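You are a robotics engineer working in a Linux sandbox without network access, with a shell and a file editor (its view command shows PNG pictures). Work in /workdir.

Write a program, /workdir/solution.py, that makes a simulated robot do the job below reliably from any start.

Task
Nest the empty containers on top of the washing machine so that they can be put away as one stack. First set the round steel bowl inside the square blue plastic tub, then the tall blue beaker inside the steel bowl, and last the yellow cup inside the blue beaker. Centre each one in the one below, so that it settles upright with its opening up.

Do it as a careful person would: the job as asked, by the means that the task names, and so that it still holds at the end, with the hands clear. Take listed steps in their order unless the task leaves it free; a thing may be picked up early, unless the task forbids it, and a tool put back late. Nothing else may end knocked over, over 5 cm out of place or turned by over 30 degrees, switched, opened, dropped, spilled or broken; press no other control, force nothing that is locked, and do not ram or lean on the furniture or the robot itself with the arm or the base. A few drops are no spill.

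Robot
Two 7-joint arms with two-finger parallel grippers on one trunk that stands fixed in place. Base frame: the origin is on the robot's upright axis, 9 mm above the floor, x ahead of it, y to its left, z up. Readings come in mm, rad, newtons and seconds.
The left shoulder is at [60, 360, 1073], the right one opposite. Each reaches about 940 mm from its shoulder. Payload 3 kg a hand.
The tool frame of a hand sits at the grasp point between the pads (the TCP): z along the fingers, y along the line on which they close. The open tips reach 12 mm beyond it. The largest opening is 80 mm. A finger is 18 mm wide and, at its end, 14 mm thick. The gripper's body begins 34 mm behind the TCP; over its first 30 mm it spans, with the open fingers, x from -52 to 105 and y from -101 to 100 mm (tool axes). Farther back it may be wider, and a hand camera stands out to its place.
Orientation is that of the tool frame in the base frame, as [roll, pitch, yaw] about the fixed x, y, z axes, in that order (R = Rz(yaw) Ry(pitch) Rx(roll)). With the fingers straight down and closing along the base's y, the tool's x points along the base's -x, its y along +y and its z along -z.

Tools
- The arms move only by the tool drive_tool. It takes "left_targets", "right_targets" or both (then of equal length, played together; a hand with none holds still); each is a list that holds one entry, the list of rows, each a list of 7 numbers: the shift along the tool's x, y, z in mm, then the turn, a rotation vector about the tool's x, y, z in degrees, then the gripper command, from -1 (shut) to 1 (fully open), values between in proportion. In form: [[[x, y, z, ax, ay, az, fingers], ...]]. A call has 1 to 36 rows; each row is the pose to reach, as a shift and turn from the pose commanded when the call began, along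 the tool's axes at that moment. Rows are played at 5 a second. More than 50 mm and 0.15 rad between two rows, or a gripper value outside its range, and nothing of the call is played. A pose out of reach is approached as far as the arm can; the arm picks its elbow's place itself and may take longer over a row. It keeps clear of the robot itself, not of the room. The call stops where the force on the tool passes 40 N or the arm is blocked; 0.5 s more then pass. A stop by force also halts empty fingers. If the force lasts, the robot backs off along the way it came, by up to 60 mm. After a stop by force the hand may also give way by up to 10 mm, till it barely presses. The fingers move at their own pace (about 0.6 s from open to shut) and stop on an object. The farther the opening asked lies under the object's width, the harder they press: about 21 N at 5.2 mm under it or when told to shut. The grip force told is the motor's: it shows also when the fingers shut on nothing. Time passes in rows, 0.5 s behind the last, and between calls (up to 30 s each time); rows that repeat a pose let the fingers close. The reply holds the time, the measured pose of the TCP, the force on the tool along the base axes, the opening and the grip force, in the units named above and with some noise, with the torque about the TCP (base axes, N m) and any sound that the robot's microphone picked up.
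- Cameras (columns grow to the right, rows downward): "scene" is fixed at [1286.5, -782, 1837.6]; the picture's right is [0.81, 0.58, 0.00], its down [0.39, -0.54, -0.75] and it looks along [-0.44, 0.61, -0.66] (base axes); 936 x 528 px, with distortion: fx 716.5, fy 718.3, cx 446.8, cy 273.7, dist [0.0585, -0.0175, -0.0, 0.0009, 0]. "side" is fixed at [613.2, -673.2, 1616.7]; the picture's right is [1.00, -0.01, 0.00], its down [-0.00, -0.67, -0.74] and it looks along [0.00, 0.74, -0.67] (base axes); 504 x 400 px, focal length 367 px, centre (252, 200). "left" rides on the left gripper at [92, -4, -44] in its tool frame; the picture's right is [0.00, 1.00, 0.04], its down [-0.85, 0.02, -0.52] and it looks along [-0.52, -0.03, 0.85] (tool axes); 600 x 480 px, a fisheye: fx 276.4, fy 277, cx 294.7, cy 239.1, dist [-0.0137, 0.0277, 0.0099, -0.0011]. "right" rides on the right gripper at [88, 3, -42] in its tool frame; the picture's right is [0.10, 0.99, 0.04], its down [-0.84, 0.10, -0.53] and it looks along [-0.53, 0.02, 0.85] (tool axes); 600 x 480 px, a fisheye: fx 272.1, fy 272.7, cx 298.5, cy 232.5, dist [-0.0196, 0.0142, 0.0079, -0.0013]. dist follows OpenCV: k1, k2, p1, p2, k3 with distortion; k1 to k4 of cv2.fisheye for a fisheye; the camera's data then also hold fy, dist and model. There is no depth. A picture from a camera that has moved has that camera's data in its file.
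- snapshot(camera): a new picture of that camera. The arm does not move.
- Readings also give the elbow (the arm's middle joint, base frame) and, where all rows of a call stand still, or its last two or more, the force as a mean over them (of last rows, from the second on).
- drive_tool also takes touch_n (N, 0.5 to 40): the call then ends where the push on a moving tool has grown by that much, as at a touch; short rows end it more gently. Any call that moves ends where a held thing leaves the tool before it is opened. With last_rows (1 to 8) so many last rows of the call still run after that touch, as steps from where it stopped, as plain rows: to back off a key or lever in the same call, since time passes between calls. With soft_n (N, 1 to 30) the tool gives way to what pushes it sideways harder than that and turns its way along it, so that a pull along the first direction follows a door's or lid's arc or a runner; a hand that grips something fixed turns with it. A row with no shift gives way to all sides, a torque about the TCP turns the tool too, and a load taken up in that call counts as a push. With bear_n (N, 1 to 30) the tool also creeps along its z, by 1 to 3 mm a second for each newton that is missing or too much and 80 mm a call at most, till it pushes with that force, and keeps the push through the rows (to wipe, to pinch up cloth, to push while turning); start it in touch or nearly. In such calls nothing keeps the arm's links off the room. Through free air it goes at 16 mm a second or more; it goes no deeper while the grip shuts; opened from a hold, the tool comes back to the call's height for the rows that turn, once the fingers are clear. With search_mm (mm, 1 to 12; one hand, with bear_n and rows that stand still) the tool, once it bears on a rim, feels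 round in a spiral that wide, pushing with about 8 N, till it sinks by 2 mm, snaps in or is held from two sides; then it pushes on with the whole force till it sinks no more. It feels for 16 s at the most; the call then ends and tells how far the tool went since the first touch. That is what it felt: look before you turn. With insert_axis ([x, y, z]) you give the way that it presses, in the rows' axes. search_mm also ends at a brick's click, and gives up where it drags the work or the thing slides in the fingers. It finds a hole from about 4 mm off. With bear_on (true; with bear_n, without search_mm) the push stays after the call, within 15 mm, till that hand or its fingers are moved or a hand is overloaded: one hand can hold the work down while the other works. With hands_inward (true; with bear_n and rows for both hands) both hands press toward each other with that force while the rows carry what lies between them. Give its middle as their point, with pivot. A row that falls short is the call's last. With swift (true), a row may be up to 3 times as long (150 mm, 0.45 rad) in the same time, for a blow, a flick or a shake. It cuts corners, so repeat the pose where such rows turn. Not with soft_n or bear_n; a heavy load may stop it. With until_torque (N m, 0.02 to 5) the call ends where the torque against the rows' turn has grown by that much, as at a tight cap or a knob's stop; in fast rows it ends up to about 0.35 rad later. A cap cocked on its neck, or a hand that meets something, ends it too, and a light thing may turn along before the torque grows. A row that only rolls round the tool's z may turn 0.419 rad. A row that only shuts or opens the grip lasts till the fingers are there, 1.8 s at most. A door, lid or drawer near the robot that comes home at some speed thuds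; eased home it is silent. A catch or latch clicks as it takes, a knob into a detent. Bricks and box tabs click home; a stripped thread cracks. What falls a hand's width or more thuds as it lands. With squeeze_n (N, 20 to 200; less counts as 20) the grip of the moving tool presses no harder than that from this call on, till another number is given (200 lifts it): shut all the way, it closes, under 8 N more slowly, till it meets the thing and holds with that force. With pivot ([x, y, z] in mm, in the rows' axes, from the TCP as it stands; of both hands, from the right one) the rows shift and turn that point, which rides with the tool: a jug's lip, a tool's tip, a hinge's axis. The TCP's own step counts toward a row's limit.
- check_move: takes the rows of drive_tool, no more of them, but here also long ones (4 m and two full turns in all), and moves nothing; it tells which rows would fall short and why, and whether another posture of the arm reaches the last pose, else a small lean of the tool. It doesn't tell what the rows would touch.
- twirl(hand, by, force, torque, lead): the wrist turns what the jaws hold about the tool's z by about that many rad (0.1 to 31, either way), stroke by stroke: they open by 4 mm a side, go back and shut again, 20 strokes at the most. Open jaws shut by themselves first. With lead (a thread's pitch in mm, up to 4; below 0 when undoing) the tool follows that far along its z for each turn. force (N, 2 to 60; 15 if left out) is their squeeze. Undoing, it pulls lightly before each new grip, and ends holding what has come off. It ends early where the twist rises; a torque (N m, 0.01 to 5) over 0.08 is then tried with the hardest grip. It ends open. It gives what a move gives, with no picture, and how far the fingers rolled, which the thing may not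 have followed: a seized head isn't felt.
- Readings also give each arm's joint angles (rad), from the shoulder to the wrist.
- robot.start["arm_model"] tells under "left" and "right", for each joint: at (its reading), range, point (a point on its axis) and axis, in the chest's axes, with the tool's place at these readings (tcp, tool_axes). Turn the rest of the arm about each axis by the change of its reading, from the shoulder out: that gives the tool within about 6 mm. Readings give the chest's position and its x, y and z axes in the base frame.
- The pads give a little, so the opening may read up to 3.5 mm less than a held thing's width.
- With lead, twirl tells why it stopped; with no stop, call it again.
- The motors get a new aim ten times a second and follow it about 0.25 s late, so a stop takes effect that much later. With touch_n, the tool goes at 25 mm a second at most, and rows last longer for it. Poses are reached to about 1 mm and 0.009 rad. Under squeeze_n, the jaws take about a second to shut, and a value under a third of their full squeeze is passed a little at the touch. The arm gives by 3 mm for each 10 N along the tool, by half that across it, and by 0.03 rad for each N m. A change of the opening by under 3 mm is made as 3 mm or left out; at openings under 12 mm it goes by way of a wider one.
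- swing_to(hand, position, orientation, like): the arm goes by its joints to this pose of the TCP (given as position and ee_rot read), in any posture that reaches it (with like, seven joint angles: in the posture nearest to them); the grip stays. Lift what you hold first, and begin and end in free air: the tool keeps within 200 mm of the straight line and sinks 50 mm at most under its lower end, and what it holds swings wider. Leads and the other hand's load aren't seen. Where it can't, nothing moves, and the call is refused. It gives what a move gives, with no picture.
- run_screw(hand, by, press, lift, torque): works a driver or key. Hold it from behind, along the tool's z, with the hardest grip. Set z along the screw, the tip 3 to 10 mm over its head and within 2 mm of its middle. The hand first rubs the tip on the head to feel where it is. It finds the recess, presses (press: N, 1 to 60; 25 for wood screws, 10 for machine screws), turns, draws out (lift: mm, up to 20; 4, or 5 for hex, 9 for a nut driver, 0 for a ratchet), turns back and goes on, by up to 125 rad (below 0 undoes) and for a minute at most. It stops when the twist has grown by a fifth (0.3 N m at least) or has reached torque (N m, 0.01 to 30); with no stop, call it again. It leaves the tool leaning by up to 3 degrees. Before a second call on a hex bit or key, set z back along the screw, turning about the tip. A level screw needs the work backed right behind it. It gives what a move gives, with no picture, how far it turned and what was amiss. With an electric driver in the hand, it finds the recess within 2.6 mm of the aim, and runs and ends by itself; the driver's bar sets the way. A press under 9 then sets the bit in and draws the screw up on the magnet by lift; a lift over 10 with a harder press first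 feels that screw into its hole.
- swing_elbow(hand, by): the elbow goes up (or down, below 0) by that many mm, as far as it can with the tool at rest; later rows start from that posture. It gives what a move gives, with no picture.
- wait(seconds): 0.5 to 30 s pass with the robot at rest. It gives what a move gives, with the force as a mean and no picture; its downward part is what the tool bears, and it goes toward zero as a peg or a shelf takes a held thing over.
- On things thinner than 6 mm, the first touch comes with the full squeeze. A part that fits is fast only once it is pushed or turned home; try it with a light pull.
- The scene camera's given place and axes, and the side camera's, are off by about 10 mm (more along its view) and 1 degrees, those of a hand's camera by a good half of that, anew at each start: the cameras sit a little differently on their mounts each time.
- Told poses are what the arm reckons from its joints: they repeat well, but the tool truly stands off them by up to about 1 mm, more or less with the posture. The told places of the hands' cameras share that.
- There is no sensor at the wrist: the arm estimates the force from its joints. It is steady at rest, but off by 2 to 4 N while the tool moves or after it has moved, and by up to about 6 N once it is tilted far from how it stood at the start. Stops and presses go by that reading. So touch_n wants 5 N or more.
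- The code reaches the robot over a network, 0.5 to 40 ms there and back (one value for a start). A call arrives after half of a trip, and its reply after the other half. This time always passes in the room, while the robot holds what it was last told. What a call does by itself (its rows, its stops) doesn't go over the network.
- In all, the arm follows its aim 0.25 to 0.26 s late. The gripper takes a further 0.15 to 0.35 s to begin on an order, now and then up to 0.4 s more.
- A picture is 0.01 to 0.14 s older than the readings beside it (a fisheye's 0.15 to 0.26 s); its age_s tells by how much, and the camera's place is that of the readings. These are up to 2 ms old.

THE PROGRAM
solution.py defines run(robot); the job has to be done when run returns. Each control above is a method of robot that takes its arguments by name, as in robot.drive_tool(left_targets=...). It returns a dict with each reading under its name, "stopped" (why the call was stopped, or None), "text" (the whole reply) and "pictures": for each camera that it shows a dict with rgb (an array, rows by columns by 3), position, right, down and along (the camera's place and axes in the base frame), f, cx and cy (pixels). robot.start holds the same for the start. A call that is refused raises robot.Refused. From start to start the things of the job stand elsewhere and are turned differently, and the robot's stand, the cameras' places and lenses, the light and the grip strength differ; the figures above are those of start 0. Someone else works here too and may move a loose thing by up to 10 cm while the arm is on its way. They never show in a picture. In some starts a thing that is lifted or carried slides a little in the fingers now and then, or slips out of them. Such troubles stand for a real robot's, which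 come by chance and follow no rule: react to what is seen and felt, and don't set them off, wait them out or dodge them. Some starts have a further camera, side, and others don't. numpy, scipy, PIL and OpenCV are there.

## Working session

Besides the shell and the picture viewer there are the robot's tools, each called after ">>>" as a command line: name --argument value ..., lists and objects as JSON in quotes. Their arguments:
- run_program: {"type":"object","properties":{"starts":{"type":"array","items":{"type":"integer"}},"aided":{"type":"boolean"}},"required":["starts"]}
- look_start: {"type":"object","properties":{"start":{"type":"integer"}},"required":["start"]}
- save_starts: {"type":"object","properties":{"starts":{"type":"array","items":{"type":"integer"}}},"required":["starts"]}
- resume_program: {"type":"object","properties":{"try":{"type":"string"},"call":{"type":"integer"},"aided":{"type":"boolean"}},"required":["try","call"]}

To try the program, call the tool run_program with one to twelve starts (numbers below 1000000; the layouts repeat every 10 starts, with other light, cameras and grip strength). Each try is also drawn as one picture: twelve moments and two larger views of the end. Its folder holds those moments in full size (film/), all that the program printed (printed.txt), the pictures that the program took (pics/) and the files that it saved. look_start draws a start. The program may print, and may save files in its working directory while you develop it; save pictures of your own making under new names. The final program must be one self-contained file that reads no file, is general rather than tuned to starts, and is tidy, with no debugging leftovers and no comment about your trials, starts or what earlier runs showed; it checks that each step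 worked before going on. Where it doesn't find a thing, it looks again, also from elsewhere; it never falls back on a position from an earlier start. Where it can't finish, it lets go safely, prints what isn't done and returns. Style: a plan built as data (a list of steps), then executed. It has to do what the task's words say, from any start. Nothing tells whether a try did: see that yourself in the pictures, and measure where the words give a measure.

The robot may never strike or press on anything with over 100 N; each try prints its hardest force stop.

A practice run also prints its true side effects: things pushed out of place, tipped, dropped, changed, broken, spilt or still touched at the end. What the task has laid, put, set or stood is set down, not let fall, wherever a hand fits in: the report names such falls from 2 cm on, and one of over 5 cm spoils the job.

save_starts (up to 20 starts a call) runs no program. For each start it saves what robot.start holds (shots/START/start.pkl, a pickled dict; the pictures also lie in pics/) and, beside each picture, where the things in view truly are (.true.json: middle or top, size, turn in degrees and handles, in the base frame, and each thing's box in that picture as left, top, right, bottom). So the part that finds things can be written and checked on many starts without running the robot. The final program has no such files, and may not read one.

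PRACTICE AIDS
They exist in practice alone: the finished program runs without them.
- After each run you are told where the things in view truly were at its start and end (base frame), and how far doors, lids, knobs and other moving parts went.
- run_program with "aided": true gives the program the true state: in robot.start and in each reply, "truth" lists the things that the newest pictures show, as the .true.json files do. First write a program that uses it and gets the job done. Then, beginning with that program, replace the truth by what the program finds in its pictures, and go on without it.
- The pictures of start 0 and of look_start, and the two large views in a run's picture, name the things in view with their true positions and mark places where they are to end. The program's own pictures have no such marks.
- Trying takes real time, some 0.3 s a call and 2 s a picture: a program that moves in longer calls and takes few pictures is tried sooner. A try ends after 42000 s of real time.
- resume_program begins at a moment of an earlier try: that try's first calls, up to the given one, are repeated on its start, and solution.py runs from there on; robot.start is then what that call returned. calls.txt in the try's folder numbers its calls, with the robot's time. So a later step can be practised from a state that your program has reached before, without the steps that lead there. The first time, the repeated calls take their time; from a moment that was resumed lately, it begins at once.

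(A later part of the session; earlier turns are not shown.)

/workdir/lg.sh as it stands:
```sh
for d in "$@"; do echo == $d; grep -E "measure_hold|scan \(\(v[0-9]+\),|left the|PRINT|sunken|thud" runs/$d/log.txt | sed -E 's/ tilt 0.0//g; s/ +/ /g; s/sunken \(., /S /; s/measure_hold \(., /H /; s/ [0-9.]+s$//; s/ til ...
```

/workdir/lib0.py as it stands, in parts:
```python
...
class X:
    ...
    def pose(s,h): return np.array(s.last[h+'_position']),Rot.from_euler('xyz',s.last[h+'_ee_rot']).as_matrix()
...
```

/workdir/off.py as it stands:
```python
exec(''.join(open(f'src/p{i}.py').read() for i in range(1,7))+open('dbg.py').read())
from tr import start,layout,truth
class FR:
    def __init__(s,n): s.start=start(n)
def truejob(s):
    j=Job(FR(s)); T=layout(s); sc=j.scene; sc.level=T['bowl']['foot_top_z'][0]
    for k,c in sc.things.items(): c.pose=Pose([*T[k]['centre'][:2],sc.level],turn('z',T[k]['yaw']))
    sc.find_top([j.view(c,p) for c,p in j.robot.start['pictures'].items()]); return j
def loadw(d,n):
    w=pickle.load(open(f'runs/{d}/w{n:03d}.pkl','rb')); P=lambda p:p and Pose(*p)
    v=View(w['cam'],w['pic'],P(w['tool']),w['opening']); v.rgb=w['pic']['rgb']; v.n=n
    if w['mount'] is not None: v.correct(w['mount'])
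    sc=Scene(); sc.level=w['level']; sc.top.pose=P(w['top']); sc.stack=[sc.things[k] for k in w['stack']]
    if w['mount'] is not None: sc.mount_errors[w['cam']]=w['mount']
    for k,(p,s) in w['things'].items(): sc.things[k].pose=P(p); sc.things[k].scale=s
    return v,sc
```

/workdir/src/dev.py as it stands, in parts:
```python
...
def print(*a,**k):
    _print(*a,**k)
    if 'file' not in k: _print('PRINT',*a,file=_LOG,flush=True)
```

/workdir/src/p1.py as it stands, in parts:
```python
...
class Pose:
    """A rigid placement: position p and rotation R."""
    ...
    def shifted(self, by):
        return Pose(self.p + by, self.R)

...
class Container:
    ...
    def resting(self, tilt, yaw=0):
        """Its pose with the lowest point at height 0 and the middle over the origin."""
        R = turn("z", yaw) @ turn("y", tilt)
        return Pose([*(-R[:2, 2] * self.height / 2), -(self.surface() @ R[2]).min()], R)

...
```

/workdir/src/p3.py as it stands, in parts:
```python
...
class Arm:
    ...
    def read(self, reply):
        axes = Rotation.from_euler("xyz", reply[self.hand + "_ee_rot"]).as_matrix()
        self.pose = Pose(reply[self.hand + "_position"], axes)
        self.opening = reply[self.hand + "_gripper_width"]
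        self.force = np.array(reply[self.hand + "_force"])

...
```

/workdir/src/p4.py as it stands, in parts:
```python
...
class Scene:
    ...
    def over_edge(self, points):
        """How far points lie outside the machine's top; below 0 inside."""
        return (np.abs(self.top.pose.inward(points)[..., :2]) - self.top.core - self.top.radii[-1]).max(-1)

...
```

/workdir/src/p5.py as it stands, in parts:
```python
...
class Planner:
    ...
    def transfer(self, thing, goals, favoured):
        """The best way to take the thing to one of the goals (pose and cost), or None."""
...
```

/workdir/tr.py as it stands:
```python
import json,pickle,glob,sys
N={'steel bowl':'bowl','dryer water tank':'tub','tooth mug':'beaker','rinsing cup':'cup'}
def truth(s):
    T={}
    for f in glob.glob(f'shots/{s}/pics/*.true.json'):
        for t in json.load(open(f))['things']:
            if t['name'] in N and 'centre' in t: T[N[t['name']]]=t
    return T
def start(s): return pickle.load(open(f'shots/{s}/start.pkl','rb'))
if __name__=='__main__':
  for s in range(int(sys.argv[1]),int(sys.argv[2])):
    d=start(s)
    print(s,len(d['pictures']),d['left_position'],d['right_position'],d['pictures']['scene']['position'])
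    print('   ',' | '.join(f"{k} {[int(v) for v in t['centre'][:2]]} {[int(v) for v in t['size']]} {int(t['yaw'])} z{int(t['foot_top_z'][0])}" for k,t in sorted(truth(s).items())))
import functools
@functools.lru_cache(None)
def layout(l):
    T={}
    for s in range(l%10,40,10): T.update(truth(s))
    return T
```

>>> run_program --starts '[1,3,5]'

```text
start 1: the program ran to its end; ended at 636 s after 270 calls; force stops 0; side effects: rinse cup tipped; picture: runs/013_start1/film.png
truly, at the start (base frame, mm): steel bowl middle [845.0, -31.0, 883.0], turned 71.0 degrees; dryer cup top [744.0, 154.0, 859.0], turned 50.0 degrees; tooth mug middle [771.0, 326.0, 902.0], turned 66.0 degrees; soda bowl top [845.0, -31.0, 859.0], turned 71.0 degrees; rinsing cup middle [552.0, 157.0, 892.0], turned -1.0 degrees; tooth mug top [771.0, 326.0, 860.0], turned 66.0 degrees; toothpaste tube middle [577.0, 706.0, 1366.0], turned -37.0 degrees; serum pump bottle middle [525.0, 742.0, 1329.0], turned -40.0 degrees; serum pump bottle pump middle [523.0, 739.0, 1394.0], slid to -0.0 (shut 0.0, open 12.0); lip balm jar middle [470.0, 785.0, 1303.0], turned -42.0 degrees; lip balm jar lid middle [470.0, 785.0, 1313.0], turned -42.0 degrees; dryer water tank middle [744.0, 154.0, 890.0], turned 50.0 degrees; washing machine programme dial middle [637.0, -26.0, 767.0], turned to -0.0 degrees (shut 0.0, open 240.0)
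truly, at the end (base frame, mm): steel bowl middle [743.0, 154.0, 887.0], turned 108.0 degrees; dryer cup top [737.0, 148.0, 859.0], turned 54.0 degrees; tooth mug middle [745.0, 154.0, 910.0], turned 54.0 degrees; soda bowl top [743.0, 154.0, 863.0], turned 108.0 degrees; rinsing cup middle [731.0, 284.0, 882.0], turned 69.0 degrees; tooth mug top [745.0, 154.0, 868.0], turned 54.0 degrees; serum pump bottle middle [525.0, 742.0, 1329.0], turned -40.0 degrees; lip balm jar middle [470.0, 785.0, 1303.0], turned -42.0 degrees; lip balm jar lid middle [470.0, 785.0, 1313.0], turned -42.0 degrees; toothpaste tube middle [577.0, 706.0, 1366.0], turned -37.0 degrees; serum pump bottle pump middle [523.0, 739.0, 1394.0], slid to -0.0 (shut 0.0, open 12.0); basin tap lever middle [501.0, 804.0, 998.0], turned to -0.0 degrees (shut 0.0, open 22.0); cough syrup bottle middle [340.0, 888.0, 1337.0], turned -18.0 degrees; baby oil bottle middle [302.0, 911.0, 1326.0], turned -23.0 degrees; cough syrup bottle cap middle [340.0, 888.0, 1380.0], turned -18.0 degrees; basin plug middle [573.0, 789.0, 865.0], turned -28.0 degrees
truly, parts that move: serum pump bottle pump slides from 0 (shut) to 12 (open) mm: -0 at the start, -0 to -0 on the way, -0 at the end; washing machine programme dial turns from 0 (shut) to 240 (open) degrees: -0 at the start, -0 to -0 on the way, -0 at the end; basin tap lever turns from 0 (shut) to 22 (open) degrees: -0 at the start, -0 to -0 on the way, -0 at the end; washing machine detergent drawer slides from 0 (shut) to 240 (open) mm: 0 at the start, 0 to 0 on the way, 0 at the end; sensor soap dispenser power button slides from 0 (shut) to 3 (open) mm: -0 at the start, -0 to -0 on the way, -0 at the end; washing machine start button slides from 0 (shut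) to 3 (open) mm: -0 at the start, -0 to -0 on the way, -0 at the end
DROP beaker [809.3 260.3  82.6]
beaker: test drop
FOUND beaker [810.  260.7  47.8] 0 0 tubgap 51
DROP beaker [819.  252.3  83. ]
beaker: test drop
FOUND beaker [818.6 253.8  47.7] 0 0 tubgap 51
DROP cup [789.9 275.9  88.2]
cup: test drop
FOUND cup [790.7 256.5  37.9] 0 0 tubgap 46
DROP cup [792.8 259.4 114.4]
cup: test drop
FOUND cup [731.3 283.4  26.3] 87 161 tubgap 32
cup: no hand reaches it
FOUND cup [731.3 283.1  26.5] 87 161 tubgap 32
cup: no hand reaches it
FOUND cup [731.2 283.2  26.3] 87 161 tubgap 32
cup: no hand reaches it
FOUND cup [731.2 283.3  27. ] 87 161 tubgap 32
cup: no hand reaches it
FOUND cup [731.  283.7  26.5] 86 161 tubgap 33
cup: no hand reaches it
FOUND cup [731.2 283.7  26.3] 87 161 tubgap 33
cup: no hand reaches it
FOUND cup [731.2 283.6  27.3] 86 161 tubgap 33
cup: no hand reaches it
FOUND cup [731.  283.7  27.2] 86 161 tubgap 33
cup: no hand reaches it
FOUND cup [731.2 283.5  26.7] 86 161 tubgap 33
cup: no hand reaches it
FOUND cup [731.  283.6  26.8] 86 161 tubgap 33
cup: no hand reaches it
FOUND cup [731.1 283.7  26.8] 87 161 tubgap 33
cup: no hand reaches it
FOUND cup [731.1 283.4  27.2] 86 161 tubgap 32
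cup: no hand reaches it
FOUND cup [731.2 283.5  27. ] 87 161 tubgap 32
not done: nest {'inner': 'cup', 'outer': 'beaker'} the cup would not settle in the beaker

start 3: the program ran to its end; ended at 499 s after 176 calls; force stops 0; side effects: tooth mug tipped; picture: runs/013_start3/film.png
truly, at the start (base frame, mm): steel bowl middle [869.0, -105.0, 884.0], turned 2.0 degrees; dryer cup top [717.0, 89.0, 860.0], turned 156.0 degrees; tooth mug middle [832.0, 328.0, 904.0], turned -124.0 degrees; soda bowl top [869.0, -105.0, 860.0], turned 2.0 degrees; rinsing cup middle [548.0, 274.0, 894.0], turned -145.0 degrees; tooth mug top [832.0, 328.0, 861.0], turned -124.0 degrees; toothpaste tube middle [590.0, 647.0, 1367.0], turned -43.0 degrees; basin tap lever middle [523.0, 752.0, 1000.0], turned to -0.0 degrees (shut 0.0, open 22.0)
truly, at the end (base frame, mm): steel bowl middle [720.0, 89.0, 888.0], turned 42.0 degrees; dryer cup top [715.0, 86.0, 860.0], turned 157.0 degrees; tooth mug middle [681.0, 261.0, 886.0], turned -107.0 degrees; soda bowl top [720.0, 89.0, 864.0], turned 42.0 degrees; rinsing cup middle [548.0, 274.0, 894.0], turned -145.0 degrees; tooth mug top [720.0, 244.0, 885.0], turned -107.0 degrees; basin tap lever middle [523.0, 752.0, 1000.0], turned to -0.0 degrees (shut 0.0, open 22.0); toothpaste tube middle [590.0, 647.0, 1367.0], turned -43.0 degrees; basin plug middle [607.0, 676.0, 867.0], turned -9.0 degrees; cleaning cloth middle [428.0, 840.0, 869.0], its own corners [[332.0, 785.0, 830.0], [361.0, 861.0, 857.0], [545.0, 862.0, 869.0], [423.0, 796.0, 882.0]], 23% lying open; right shower door middle [120.0, 903.0, 1183.0], turned to 26.6 degrees (shut 0.0, open 36.0)
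truly, parts that move: basin tap lever turns from 0 (shut) to 22 (open) degrees: -0 at the start, -0 to -0 on the way, -0 at the end; right shower door turns from 0 (shut) to 36 (open) degrees: 26.6 at the start, 26.6 to 26.6 on the way, 26.6 at the end; washing machine programme dial turns from 0 (shut) to 240 (open) degrees: -0 at the start, -0 to -0 on the way, -0 at the end; sensor soap dispenser power button slides from 0 (shut) to 3 (open) mm: -0 at the start, -0 to -0 on the way, -0 at the end; washing machine detergent drawer slides from 0 (shut) to 240 (open) mm: 0 at the start, 0 to 0 on the way, 0 at the end; washing machine start button slides from 0 (shut) to 3 (open) mm: -0 at the start, -0 to -0 on the way, -0 at the end; electric toothbrush button slides from 0 (shut) to 3 (open) mm: -0 at the start, -0 to -0 on the way, -0 at the end; washer water valve turns from -90 (shut) to 0 (open) degrees: 0 at the start, 0 to 0 on the way, 0 at the end
DROP beaker [776.1 213.4  82.1]
beaker: test drop
FOUND beaker [680.4 261.3  28.5] 88 156 tubgap 69
beaker: no hand reaches it
FOUND beaker [680.1 261.2  27.9] 87 156 tubgap 69
beaker: no hand reaches it
FOUND beaker [680.1 261.2  27.6] 87 156 tubgap 69
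beaker: no hand reaches it
FOUND beaker [680.2 261.   28.3] 87 156 tubgap 69
beaker: no hand reaches it
FOUND beaker [680.1 261.1  27.7] 87 157 tubgap 69
beaker: no hand reaches it
FOUND beaker [680.2 261.1  28.2] 88 156 tubgap 69
beaker: no hand reaches it
FOUND beaker [680.  261.1  28. ] 87 156 tubgap 69
beaker: no hand reaches it
FOUND beaker [679.9 261.1  27.8] 87 157 tubgap 69
beaker: no hand reaches it
FOUND beaker [680.1 261.3  27.8] 87 156 tubgap 69
beaker: no hand reaches it
FOUND beaker [680.2 261.3  28.6] 87 156 tubgap 69
beaker: no hand reaches it
FOUND beaker [680.3 261.1  28.2] 87 156 tubgap 69
beaker: no hand reaches it
FOUND beaker [680.  261.1  27.8] 87 156 tubgap 69
beaker: no hand reaches it
FOUND beaker [680.1 261.1  28. ] 87 156 tubgap 69
beaker: no hand reaches it
FOUND beaker [680.1 261.2  28.7] 87 156 tubgap 69
not done: nest {'inner': 'beaker', 'outer': 'bowl'} the beaker would not settle in the bowl

start 5: the program ran to its end; ended at 577 s after 271 calls; force stops 0; side effects: none; picture: runs/013_start5/film.png
truly, at the start (base frame, mm): steel bowl middle [765.0, -159.0, 871.0], turned 30.0 degrees; dryer cup top [856.0, 134.0, 847.0], turned 12.0 degrees; tooth mug middle [686.0, 82.0, 890.0], turned -112.0 degrees; soda bowl top [765.0, -159.0, 847.0], turned 30.0 degrees; rinsing cup middle [568.0, 4.0, 880.0], turned 24.0 degrees; tooth mug top [686.0, 82.0, 848.0], turned -112.0 degrees; dryer water tank middle [856.0, 134.0, 878.0], turned 12.0 degrees; toothpaste tube middle [689.0, 596.0, 1354.0], turned -49.0 degrees
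truly, at the end (base frame, mm): steel bowl middle [857.0, 136.0, 875.0], turned 44.0 degrees; dryer cup top [856.0, 134.0, 847.0], turned 12.0 degrees; tooth mug middle [858.0, 135.0, 898.0], turned -32.0 degrees; soda bowl top [857.0, 136.0, 851.0], turned 44.0 degrees; rinsing cup middle [858.0, 135.0, 933.0], turned 56.0 degrees; tooth mug top [858.0, 135.0, 856.0], turned -32.0 degrees; serum pump bottle middle [646.0, 642.0, 1317.0], turned -52.0 degrees; toothpaste tube middle [689.0, 596.0, 1354.0], turned -49.0 degrees; basin tap lever middle [635.0, 708.0, 986.0], turned to -0.0 degrees (shut 0.0, open 22.0)
truly, parts that move: washing machine detergent drawer slides from 0 (shut) to 240 (open) mm: 0 at the start, 0 to 0 on the way, 0 at the end; washing machine programme dial turns from 0 (shut) to 240 (open) degrees: -0 at the start, -0 to -0 on the way, -0 at the end; washer water valve turns from -90 (shut) to 0 (open) degrees: 0 at the start, 0 to 0 on the way, 0 at the end; washing machine start button slides from 0 (shut) to 3 (open) mm: -0 at the start, -0 to -0 on the way, -0 at the end; sensor soap dispenser power button slides from 0 (shut) to 3 (open) mm: -0 at the start, -0 to -0 on the way, -0 at the end; basin tap lever turns from 0 (shut) to 22 (open) degrees: -0 at the start, -0 to -0 on the way, -0 at the end; serum pump bottle pump slides from 0 (shut) to 12 (open) mm: -0 at the start, -0 to -0 on the way, -0 at the end
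DROP beaker [737.2  68.4  81.9]
beaker: test drop
FOUND beaker [713.7 -16.8  30.7] 88 -101 tubgap 102
FOUND beaker [750.9  97.3  47.5] 0 0 tubgap 36
DROP beaker [739.9  76.8  82.3]
beaker: test drop
FOUND beaker [659.9 128.6  29.1] 88 151 tubgap 118
DROP cup [739.1  77.8  87.9]
cup: test drop
FOUND cup [739.6  77.4  37. ] 0 0 tubgap 51
DROP cup [739.3  76.  114. ]
cup: test drop
FOUND cup [739.8  75.6  37.2] 0 0 tubgap 51
FOUND cup [857.8 135.9  89.6] 0 0 tubgap 21
```

```bash
cd /workdir && export OMP_NUM_THREADS=1 OPENBLAS_NUM_THREADS=1 && grep -E "^t|sunken|VIEW|search" runs/013_start5/log.txt | tail -32 | head -21 | sed -E 's/ +/ /g; s/ tilt 0.0//g' | cut -c1-150; grep -E "fit.*tub" runs/013_start1/log.txt | sed -E 's/.*\(\((v[0-9]+).*-> \(P(\[[^]]*\]).*/\1 \2/; s/ +/ /g' | sed -n '6,24p' | tr '\n' ' '
cat > t8.py <<'E'
exec(open('off.py').read())
from multiprocessing import Pool
def one(a):
    x,y=a; j=truejob(3); sc=j.scene; t=sc.things['beaker']
    for k in ('bowl','cup','tub'): sc.things[k].pose=Pose([2000,0,0])
    goal=[(Pose([776,213,sc.level]),0)]; o=''
    if sc.over_edge(np.array([x,y,0]))>-20: return ' '*12
    for h in range(0,360,30):
        t.pose=t.resting(88,h).shifted([x,y,sc.level]); w=j.planner.transfer(t,goal,None)
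        o+='.' if not w else (w.arm.hand[0].upper() if w.grip.pose.R[0,2]>0 else w.arm.hand[0])
    return o
with Pool(2) as P:
    print()
    for x in (1000,900,800,700,600,500): print(x,' | '.join(P.map(one,[(x,y) for y in (400,270,140,10,-120)])))
E
python3 t8.py
```

```text
 sunken (., (v78), cup) -> (P[856.6 137.2 893.1], 1.00) 0.1s
t517.9 left n2 at [857.2 136.7 962.5] tw -5 lean 22 w 58.9 F [-0.5 -0.4 -1.1] 
t519.4 left n5 {'touch_n': 6} at [857. 136.4 962.6] tw 5 lean 22 w 58.9 F [-0.8 -0.5 -0.7] 
t520.8 left n2 at [857. 136.5 963.5] tw 5 lean 22 w 79.9 F [-0.9 -0.7 -0.6] 
t522.3 left n5 at [857. 137. 962.2] tw -5 lean 22 w 79.9 F [-0.9 0.8 0.5] 
VIEW 79 left
 sunken (., (v79), cup) -> (P[856.7 137. 893.2], 1.00) 0.1s
t524.4 left n2 at [856.9 136.8 961.4] tw -5 lean 22 w 59.4 F [-1.1 0.2 0.4] 
t526.0 left n5 {'touch_n': 6} at [857.6 136.3 963.9] tw 5 lean 22 w 59.4 F [-0.8 -0.2 -0.1] 
t527.1 left n2 at [857.6 136.3 963.9] tw 5 lean 22 w 80.0 F [-0.7 -0.5 0.2] 
t528.6 left n5 at [856.7 136.6 962.1] tw -5 lean 22 w 80.0 F [-1.1 0.4 0.8] 
VIEW 80 left
 sunken (., (v80), cup) -> (P[856.5 136.9 894.9], 1.00) 0.1s
t530.6 left n2 at [856.7 136.6 962.3] tw -5 lean 22 w 57.8 F [-1.2 0.4 0.7] 
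t532.1 left n5 {'touch_n': 6} at [856.9 136.1 962.4] tw 5 lean 22 w 57.8 F [-1.3 0.3 -0.2] 
t533.4 left n2 at [856.9 136.1 962.9] tw 5 lean 22 w 79.8 F [-1.5 0.3 -0.7] 
t535.1 left n6 at [848.1 138.1 985.9] tw 5 lean 22 w 79.8 F [ 0. 0.3 -1.2] 
t536.7 left n5 at [ 847.9 137.9 1046.1] tw 5 lean 22 w 79.8 F [-0.7 0.2 -0.5] 
VIEW 81 left
t541.2 left n20 at [ 780. 157.1 1071.7] tw -65 lean 0 w 79.8 F [-0.3 0.7 0.1] 
VIEW 82 left
v13 [744.2 153.2 853.4] v13 [744.2 153.1 853.4] v14 [744.2 152.9 853.8] v16 [744.2 152.1 853.5] v17 [752.6 148.2 845. ] v18 [752.9 146. 846.7] v19 [742. 145.7 844.9] v20 [740.8 141.9 845.3] v21 [736.2 157.3 842.8] v27 [744.8 153.3 854.9] v30 [743.5 152.3 854.1] v34 [744.7 153.1 854.8] v37 [743.4 152.4 854.1] v41 [744.6 153.3 854.9] v42 [746.2 151. 855.1] v44 [744.4 153.4 854.8] v48 [745.9 153.4 854.3] v49 [744.4 153.9 854.6] v52 [737.6 146.8 854.5] 
1000              | ......L..... | ............ | ............ |             
900              | ....lllLL... | ....llLL.... | ....llLr.... | .....rrr....
800 ...llllLLL.. | ..lLlllLLL.. | ..lllllLL... | ...lllLLrr.. | ....llLrrr..
700 llllllllLLL. | llLLlllLLLL. | llLllllLLLrl | .lLlllLLLrrr | rrLlllLLrrrr
600              | LLLLlllLLLLL | LLLllllLLLLl | lLLlllLLLLrl |             
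500              |              | LLLllllLLLLL |              |             
```

```bash
cd /workdir && grep -A9 "VIEW 82" runs/013_start5/log.txt | grep -vE "fit \(\(v81" | sed -E 's/ +/ /g; s/ tilt 0.0//g' | cut -c1-140; echo; awk '/VIEW 49 /,/VIEW 50 /' runs/013_start1/log.txt | grep -E "^t|PRINT|HOLD" | sed -E 's/ +/ /g; s/ tilt 0.0//g' | cut -c1-140; grep -E "fit.*tub" runs/013_start1/log.txt | sed -E 's/.*\(\((v[0-9]+).*-> \(P(\[[^]]*\]).*/\1 \2/; s/ +/ /g' | sed -n '24,29p' | tr '\n' ' '
```

```text
VIEW 82 left
 sunken (., (v81, v82), cup) -> (P[856.1 136.3 895.4], 0.60) 0.2s
t545.1 left n15 at [ 762.5 134.8 1077.8] tw 13 lean 7 w 79.8 F [0.1 0.5 0.5] 
t548.4 left n14 at [ 748.4 119. 1083.1] tw 72 lean 12 w 79.8 F [ 0.6 0.1 -0.2] 
VIEW 83 left
t552.6 left n18 at [ 720.1 152. 1082. ] tw 0 lean 12 w 79.8 F [0.2 0.4 0.4] 

HOLD cup v49 [ 0.3 0.3 -0.3] [0.1 0. 0. ]
t288.4 left n7 at [ 791.9 277.5 1002.9] tw 36 lean 1 w 59.0 F [0.9 0.4 0.4] 
PRINT DROP cup [789.9 275.9 88.2]
t289.8 left n2 at [ 792. 277.5 1002.9] tw 36 lean 1 w 79.0 F [0.9 0.6 0.8] 
t291.1 left n4 at [ 791.8 277.4 1033. ] tw 36 lean 1 w 79.0 F [ 0.4 -0.3 0. ] 
PRINT cup: test drop
t292.6 left n2 at [ 791.8 277.4 1033. ] tw 36 lean 1 w 0.0 F [ 0.5 -0.3 0. ] 
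t294.3 left n2 at [ 791.8 277.4 1033. ] tw 36 lean 1 w 80.0 F [ 0.5 -0.4 -0.1] 
t297.0 left n11 at [ 775.3 237.4 1094.2] tw 72 lean 12 w 80.0 F [-0.5 1.2 0.4] 
v52 [737.6 146.8 854.5] v56 [737.1 147.2 854.7] v59 [737.5 146.9 854.5] v62 [737.7 146.5 854.3] v65 [737.8 146.4 854.3] v68 [737.4 146.2 854.3] 
```

```bash
cd /workdir && ls && wc -l src/*.py && cat mk.sh mkd.sh ed.py && cat src/p1.py
```

```text
__pycache__
cal.py
cam0.py
col.py
dbg.py
ed.py
exp1.py
lg.sh
lib0.py
mk.sh
mkd.sh
mont.py
off.py
pics
room.py
runs
sh.py
shots
solution.py
src
src_v1
src_v2
start0
t1.py
t2.py
t3.py
t4.py
t5.py
t6.py
t7.py
t8.py
t9.py
tr.py
   51 src/dev.py
   19 src/drop.py
  202 src/p1.py
  250 src/p2.py
  125 src/p3.py
  187 src/p4.py
  157 src/p5.py
  312 src/p6.py
 1303 total
cd /workdir; cat src/p[1-6].py > solution.py; [ "$1" = final ] || cat src/dev.py >> solution.py; python3 -m py_compile solution.py
cd /workdir; sh mk.sh; sed "s/DROPLIST/$1/" src/drop.py >> solution.py; python3 -m py_compile solution.py
def sub(f,*pairs):
    p=f'/workdir/src/{f}.py'; s=open(p).read()
    for a,b in zip(pairs[::2],pairs[1::2]):
        assert s.count(a)==1,(s.count(a),a)
        s=s.replace(a,b)
    open(p,'w').write(s)
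"""Nest the steel bowl, the blue beaker and the yellow cup in the blue tub.

The containers are found by fitting their outlines to the pictures. The job
is a list of steps; each step is checked by sight and touch before the next.
Lengths are in mm and angles in degrees unless a name says otherwise.
"""
import itertools
from collections import namedtuple

import cv2
import numpy as np
from scipy.spatial import cKDTree
from scipy.spatial.transform import Rotation

UP = np.array([0.0, 0.0, 1.0])
HANDS = ("left", "right")
MACHINE_HEIGHT = 850.0  # of a standard machine; only the seed for measuring it


# ------------------------------------------------------------------ geometry

def unit(v):
    return v / (np.linalg.norm(v, axis=-1, keepdims=True) + 1e-12)


def turn(axis, angle):
    return Rotation.from_euler(axis, angle, degrees=True).as_matrix()


def turn_by(vector):
    return cv2.Rodrigues(np.radians(np.asarray(vector, float)))[0]


def turn_of(matrix):
    return Rotation.from_matrix(matrix).as_rotvec(degrees=True)


def heading(v):
    return np.degrees(np.arctan2(v[1], v[0]))


def toward(angle):
    return np.array([np.cos(np.radians(angle)), np.sin(np.radians(angle)), 0.0])


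def wrapped(angle):
    return (angle + 180.0) % 360.0 - 180.0


def apart(a, b):
    """Level distance between two points."""
    return float(np.hypot(*(a - b)[:2]))


def level_grid(reach, step):
    ticks = np.arange(-int(reach / step), int(reach / step) + 1) * step
    return np.array([(x, y, 0.0) for x in ticks for y in ticks])


class Pose:
    """A rigid placement: position p and rotation R."""

    def __init__(self, p, R=np.eye(3)):
        self.p, self.R = np.array(p, float), np.array(R, float)

    def __matmul__(self, other):
        return Pose(self.outward(other.p), self.R @ other.R)

    def inverse(self):
        return Pose(-self.R.T @ self.p, self.R.T)

    def outward(self, points):
        return np.asarray(points) @ self.R.T + self.p

    def inward(self, points):
        return (points - self.p) @ self.R

    def shifted(self, by):
        return Pose(self.p + by, self.R)

    def nudged(self, change, about):
        """Shifted by change[:3] and turned by change[3:] about a point."""
        R = turn_by(change[3:])
        return Pose(about + R @ (self.p - about) + change[:3], R @ self.R)

    @property
    def tilt(self):
        return float(np.degrees(np.arccos(np.clip(self.R[2, 2], -1, 1))))


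class Container:
    """An open vessel. Its section is a rectangle (core) grown by a radius
    that varies with the height (profile); its frame is at its foot's middle.
    hue weighs the log colours so that it stands out from a white ground."""

    def __init__(self, name, profile, wall, floor, hue=None, core=(0, 0)):
        self.name, self.wall, self.floor = name, wall, floor
        self.levels, self.radii = np.array(profile, float).T
        self.core = np.array(core, float)
        self.is_round = not self.core.any()
        self.hue = None if hue is None else np.array(hue, np.float32)
        self.scale = np.ones(3)
        self.pose = None

    @property
    def height(self):
        return self.levels[-1] * self.scale[2]

    @property
    def radius(self):
        return (self.radii[-1] + np.hypot(*self.core)) * self.scale[0]

    def radius_at(self, z):
        return np.interp(z / self.scale[2], self.levels, self.radii) * self.scale[0]

    def wedges_in(self, outer):
        return outer.radius < self.radius + 10

    def middle(self, pose=None):
        return (pose or self.pose).outward(UP * self.height / 2)

    def mouth(self, pose=None):
        return (pose or self.pose).outward(UP * self.height)

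    def ring(self, z, radius, count=48):
        """Points round the section, at nominal size."""
        angles = (np.arange(count) + 0.5) * 2 * np.pi / count
        spokes = np.c_[np.cos(angles), np.sin(angles)]
        return np.c_[np.sign(spokes) * self.core + radius * spokes, np.full(count, z)]

    def skin(self, count=48):
        return np.vstack([self.ring(z, r, count) for z, r in zip(self.levels, self.radii)])

    def surface(self):
        """Points all over the outside, at true size."""
        return self.scale * np.vstack([self.ring(z, np.interp(z, self.levels, self.radii), 24)
                                       for z in np.linspace(0, self.levels[-1], 9)])

    def resting(self, tilt, yaw=0):
        """Its pose with the lowest point at height 0 and the middle over the origin."""
        R = turn("z", yaw) @ turn("y", tilt)
        return Pose([*(-R[:2, 2] * self.height / 2), -(self.surface() @ R[2]).min()], R)

    def distance(self, points, solid=False):
        """From points to the vessel's wall and floor, or to its whole bulk."""
        q = self.pose.inward(points) / self.scale
        over = np.abs(q[..., :2]) - self.core
        out = (np.linalg.norm(np.maximum(over, 0), axis=-1) + np.minimum(over.max(-1), 0)
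               - np.interp(q[..., 2], self.levels, self.radii))
        beyond = np.maximum(q[..., 2] - self.levels[-1], -q[..., 2])
        if solid:
            return (np.hypot(np.maximum(out, 0), np.maximum(beyond, 0))
                    + np.minimum(np.maximum(out, beyond), 0))
        to_wall = np.hypot(np.maximum(np.abs(out + self.wall / 2) - self.wall / 2, 0),
                           np.maximum(beyond, 0))
        return np.minimum(to_wall, np.hypot(np.maximum(out, 0), q[..., 2]))


class Clutter:
    """Small things that lie about, such as laundry capsules."""
    height = 22

    def __init__(self, points=()):
        self.tree = cKDTree(np.vstack([np.zeros((1, 3)), *points]))

    def distance(self, points):
        return self.tree.query(points)[0] - self.height / 2


def gap(points, things):
    """From points to the bulk of the nearest of these containers."""
    return np.min([thing.distance(points, solid=True) for thing in things], axis=0)


def containers():
    """Nominal shapes; their true sizes are measured in the pictures."""
    return {c.name: c for c in (
        Container("tub", [(0, 2.7), (69.6, 2.7)], 2.7, 4, hue=(-1, 0, 1), core=(72, 82)),
        Container("cup", [(0, 25.3), (75.2, 29.7)], 3, 4, hue=(0.4, 0.6, -1)),
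        Container("beaker", [(0, 27.8), (95.3, 32.7)], 3, 5, hue=(-1.3, 0.5, 0.8)),
        Container("bowl", [(0, 32), (6, 40), (22, 53), (56, 63)], 1.2, 4))}


def block(xs, ys, zs, step=9.0):
    """Points on the faces of a box."""
    ticks = [np.linspace(a, b, int(np.ceil((b - a) / step)) + 1) for a, b in (xs, ys, zs)]
    points = np.stack(np.meshgrid(*ticks), -1).reshape(-1, 3)
    return points[((points == points.min(0)) | (points == points.max(0))).any(1)]


HAND_BOXES = (((-20, 20), (-101, 101), (-60, -34)), ((-32, 32), (-104, 104), (-125, -60)),
              ((-55, -30), (-18, 18), (-95, -44)), ((-55, 55), (-55, 55), (-200, -110)))
CAMERA_BOXES = (((78, 112), (-20, 20), (-92, -38)), ((30, 80), (-10, 10), (-105, -70)))


def finger_boxes(opening):
    half = opening / 2
    parts = ((0, 14, -6, 12), (2, 18, -13, -6), (6, 22, -21, -13), (10, 26, -34, -21))
    return [((-10, 10), tuple(sorted((side * (half + a), side * (half + b)))), (z0, z1))
            for side in (-1, 1) for a, b, z0, z1 in parts]
```

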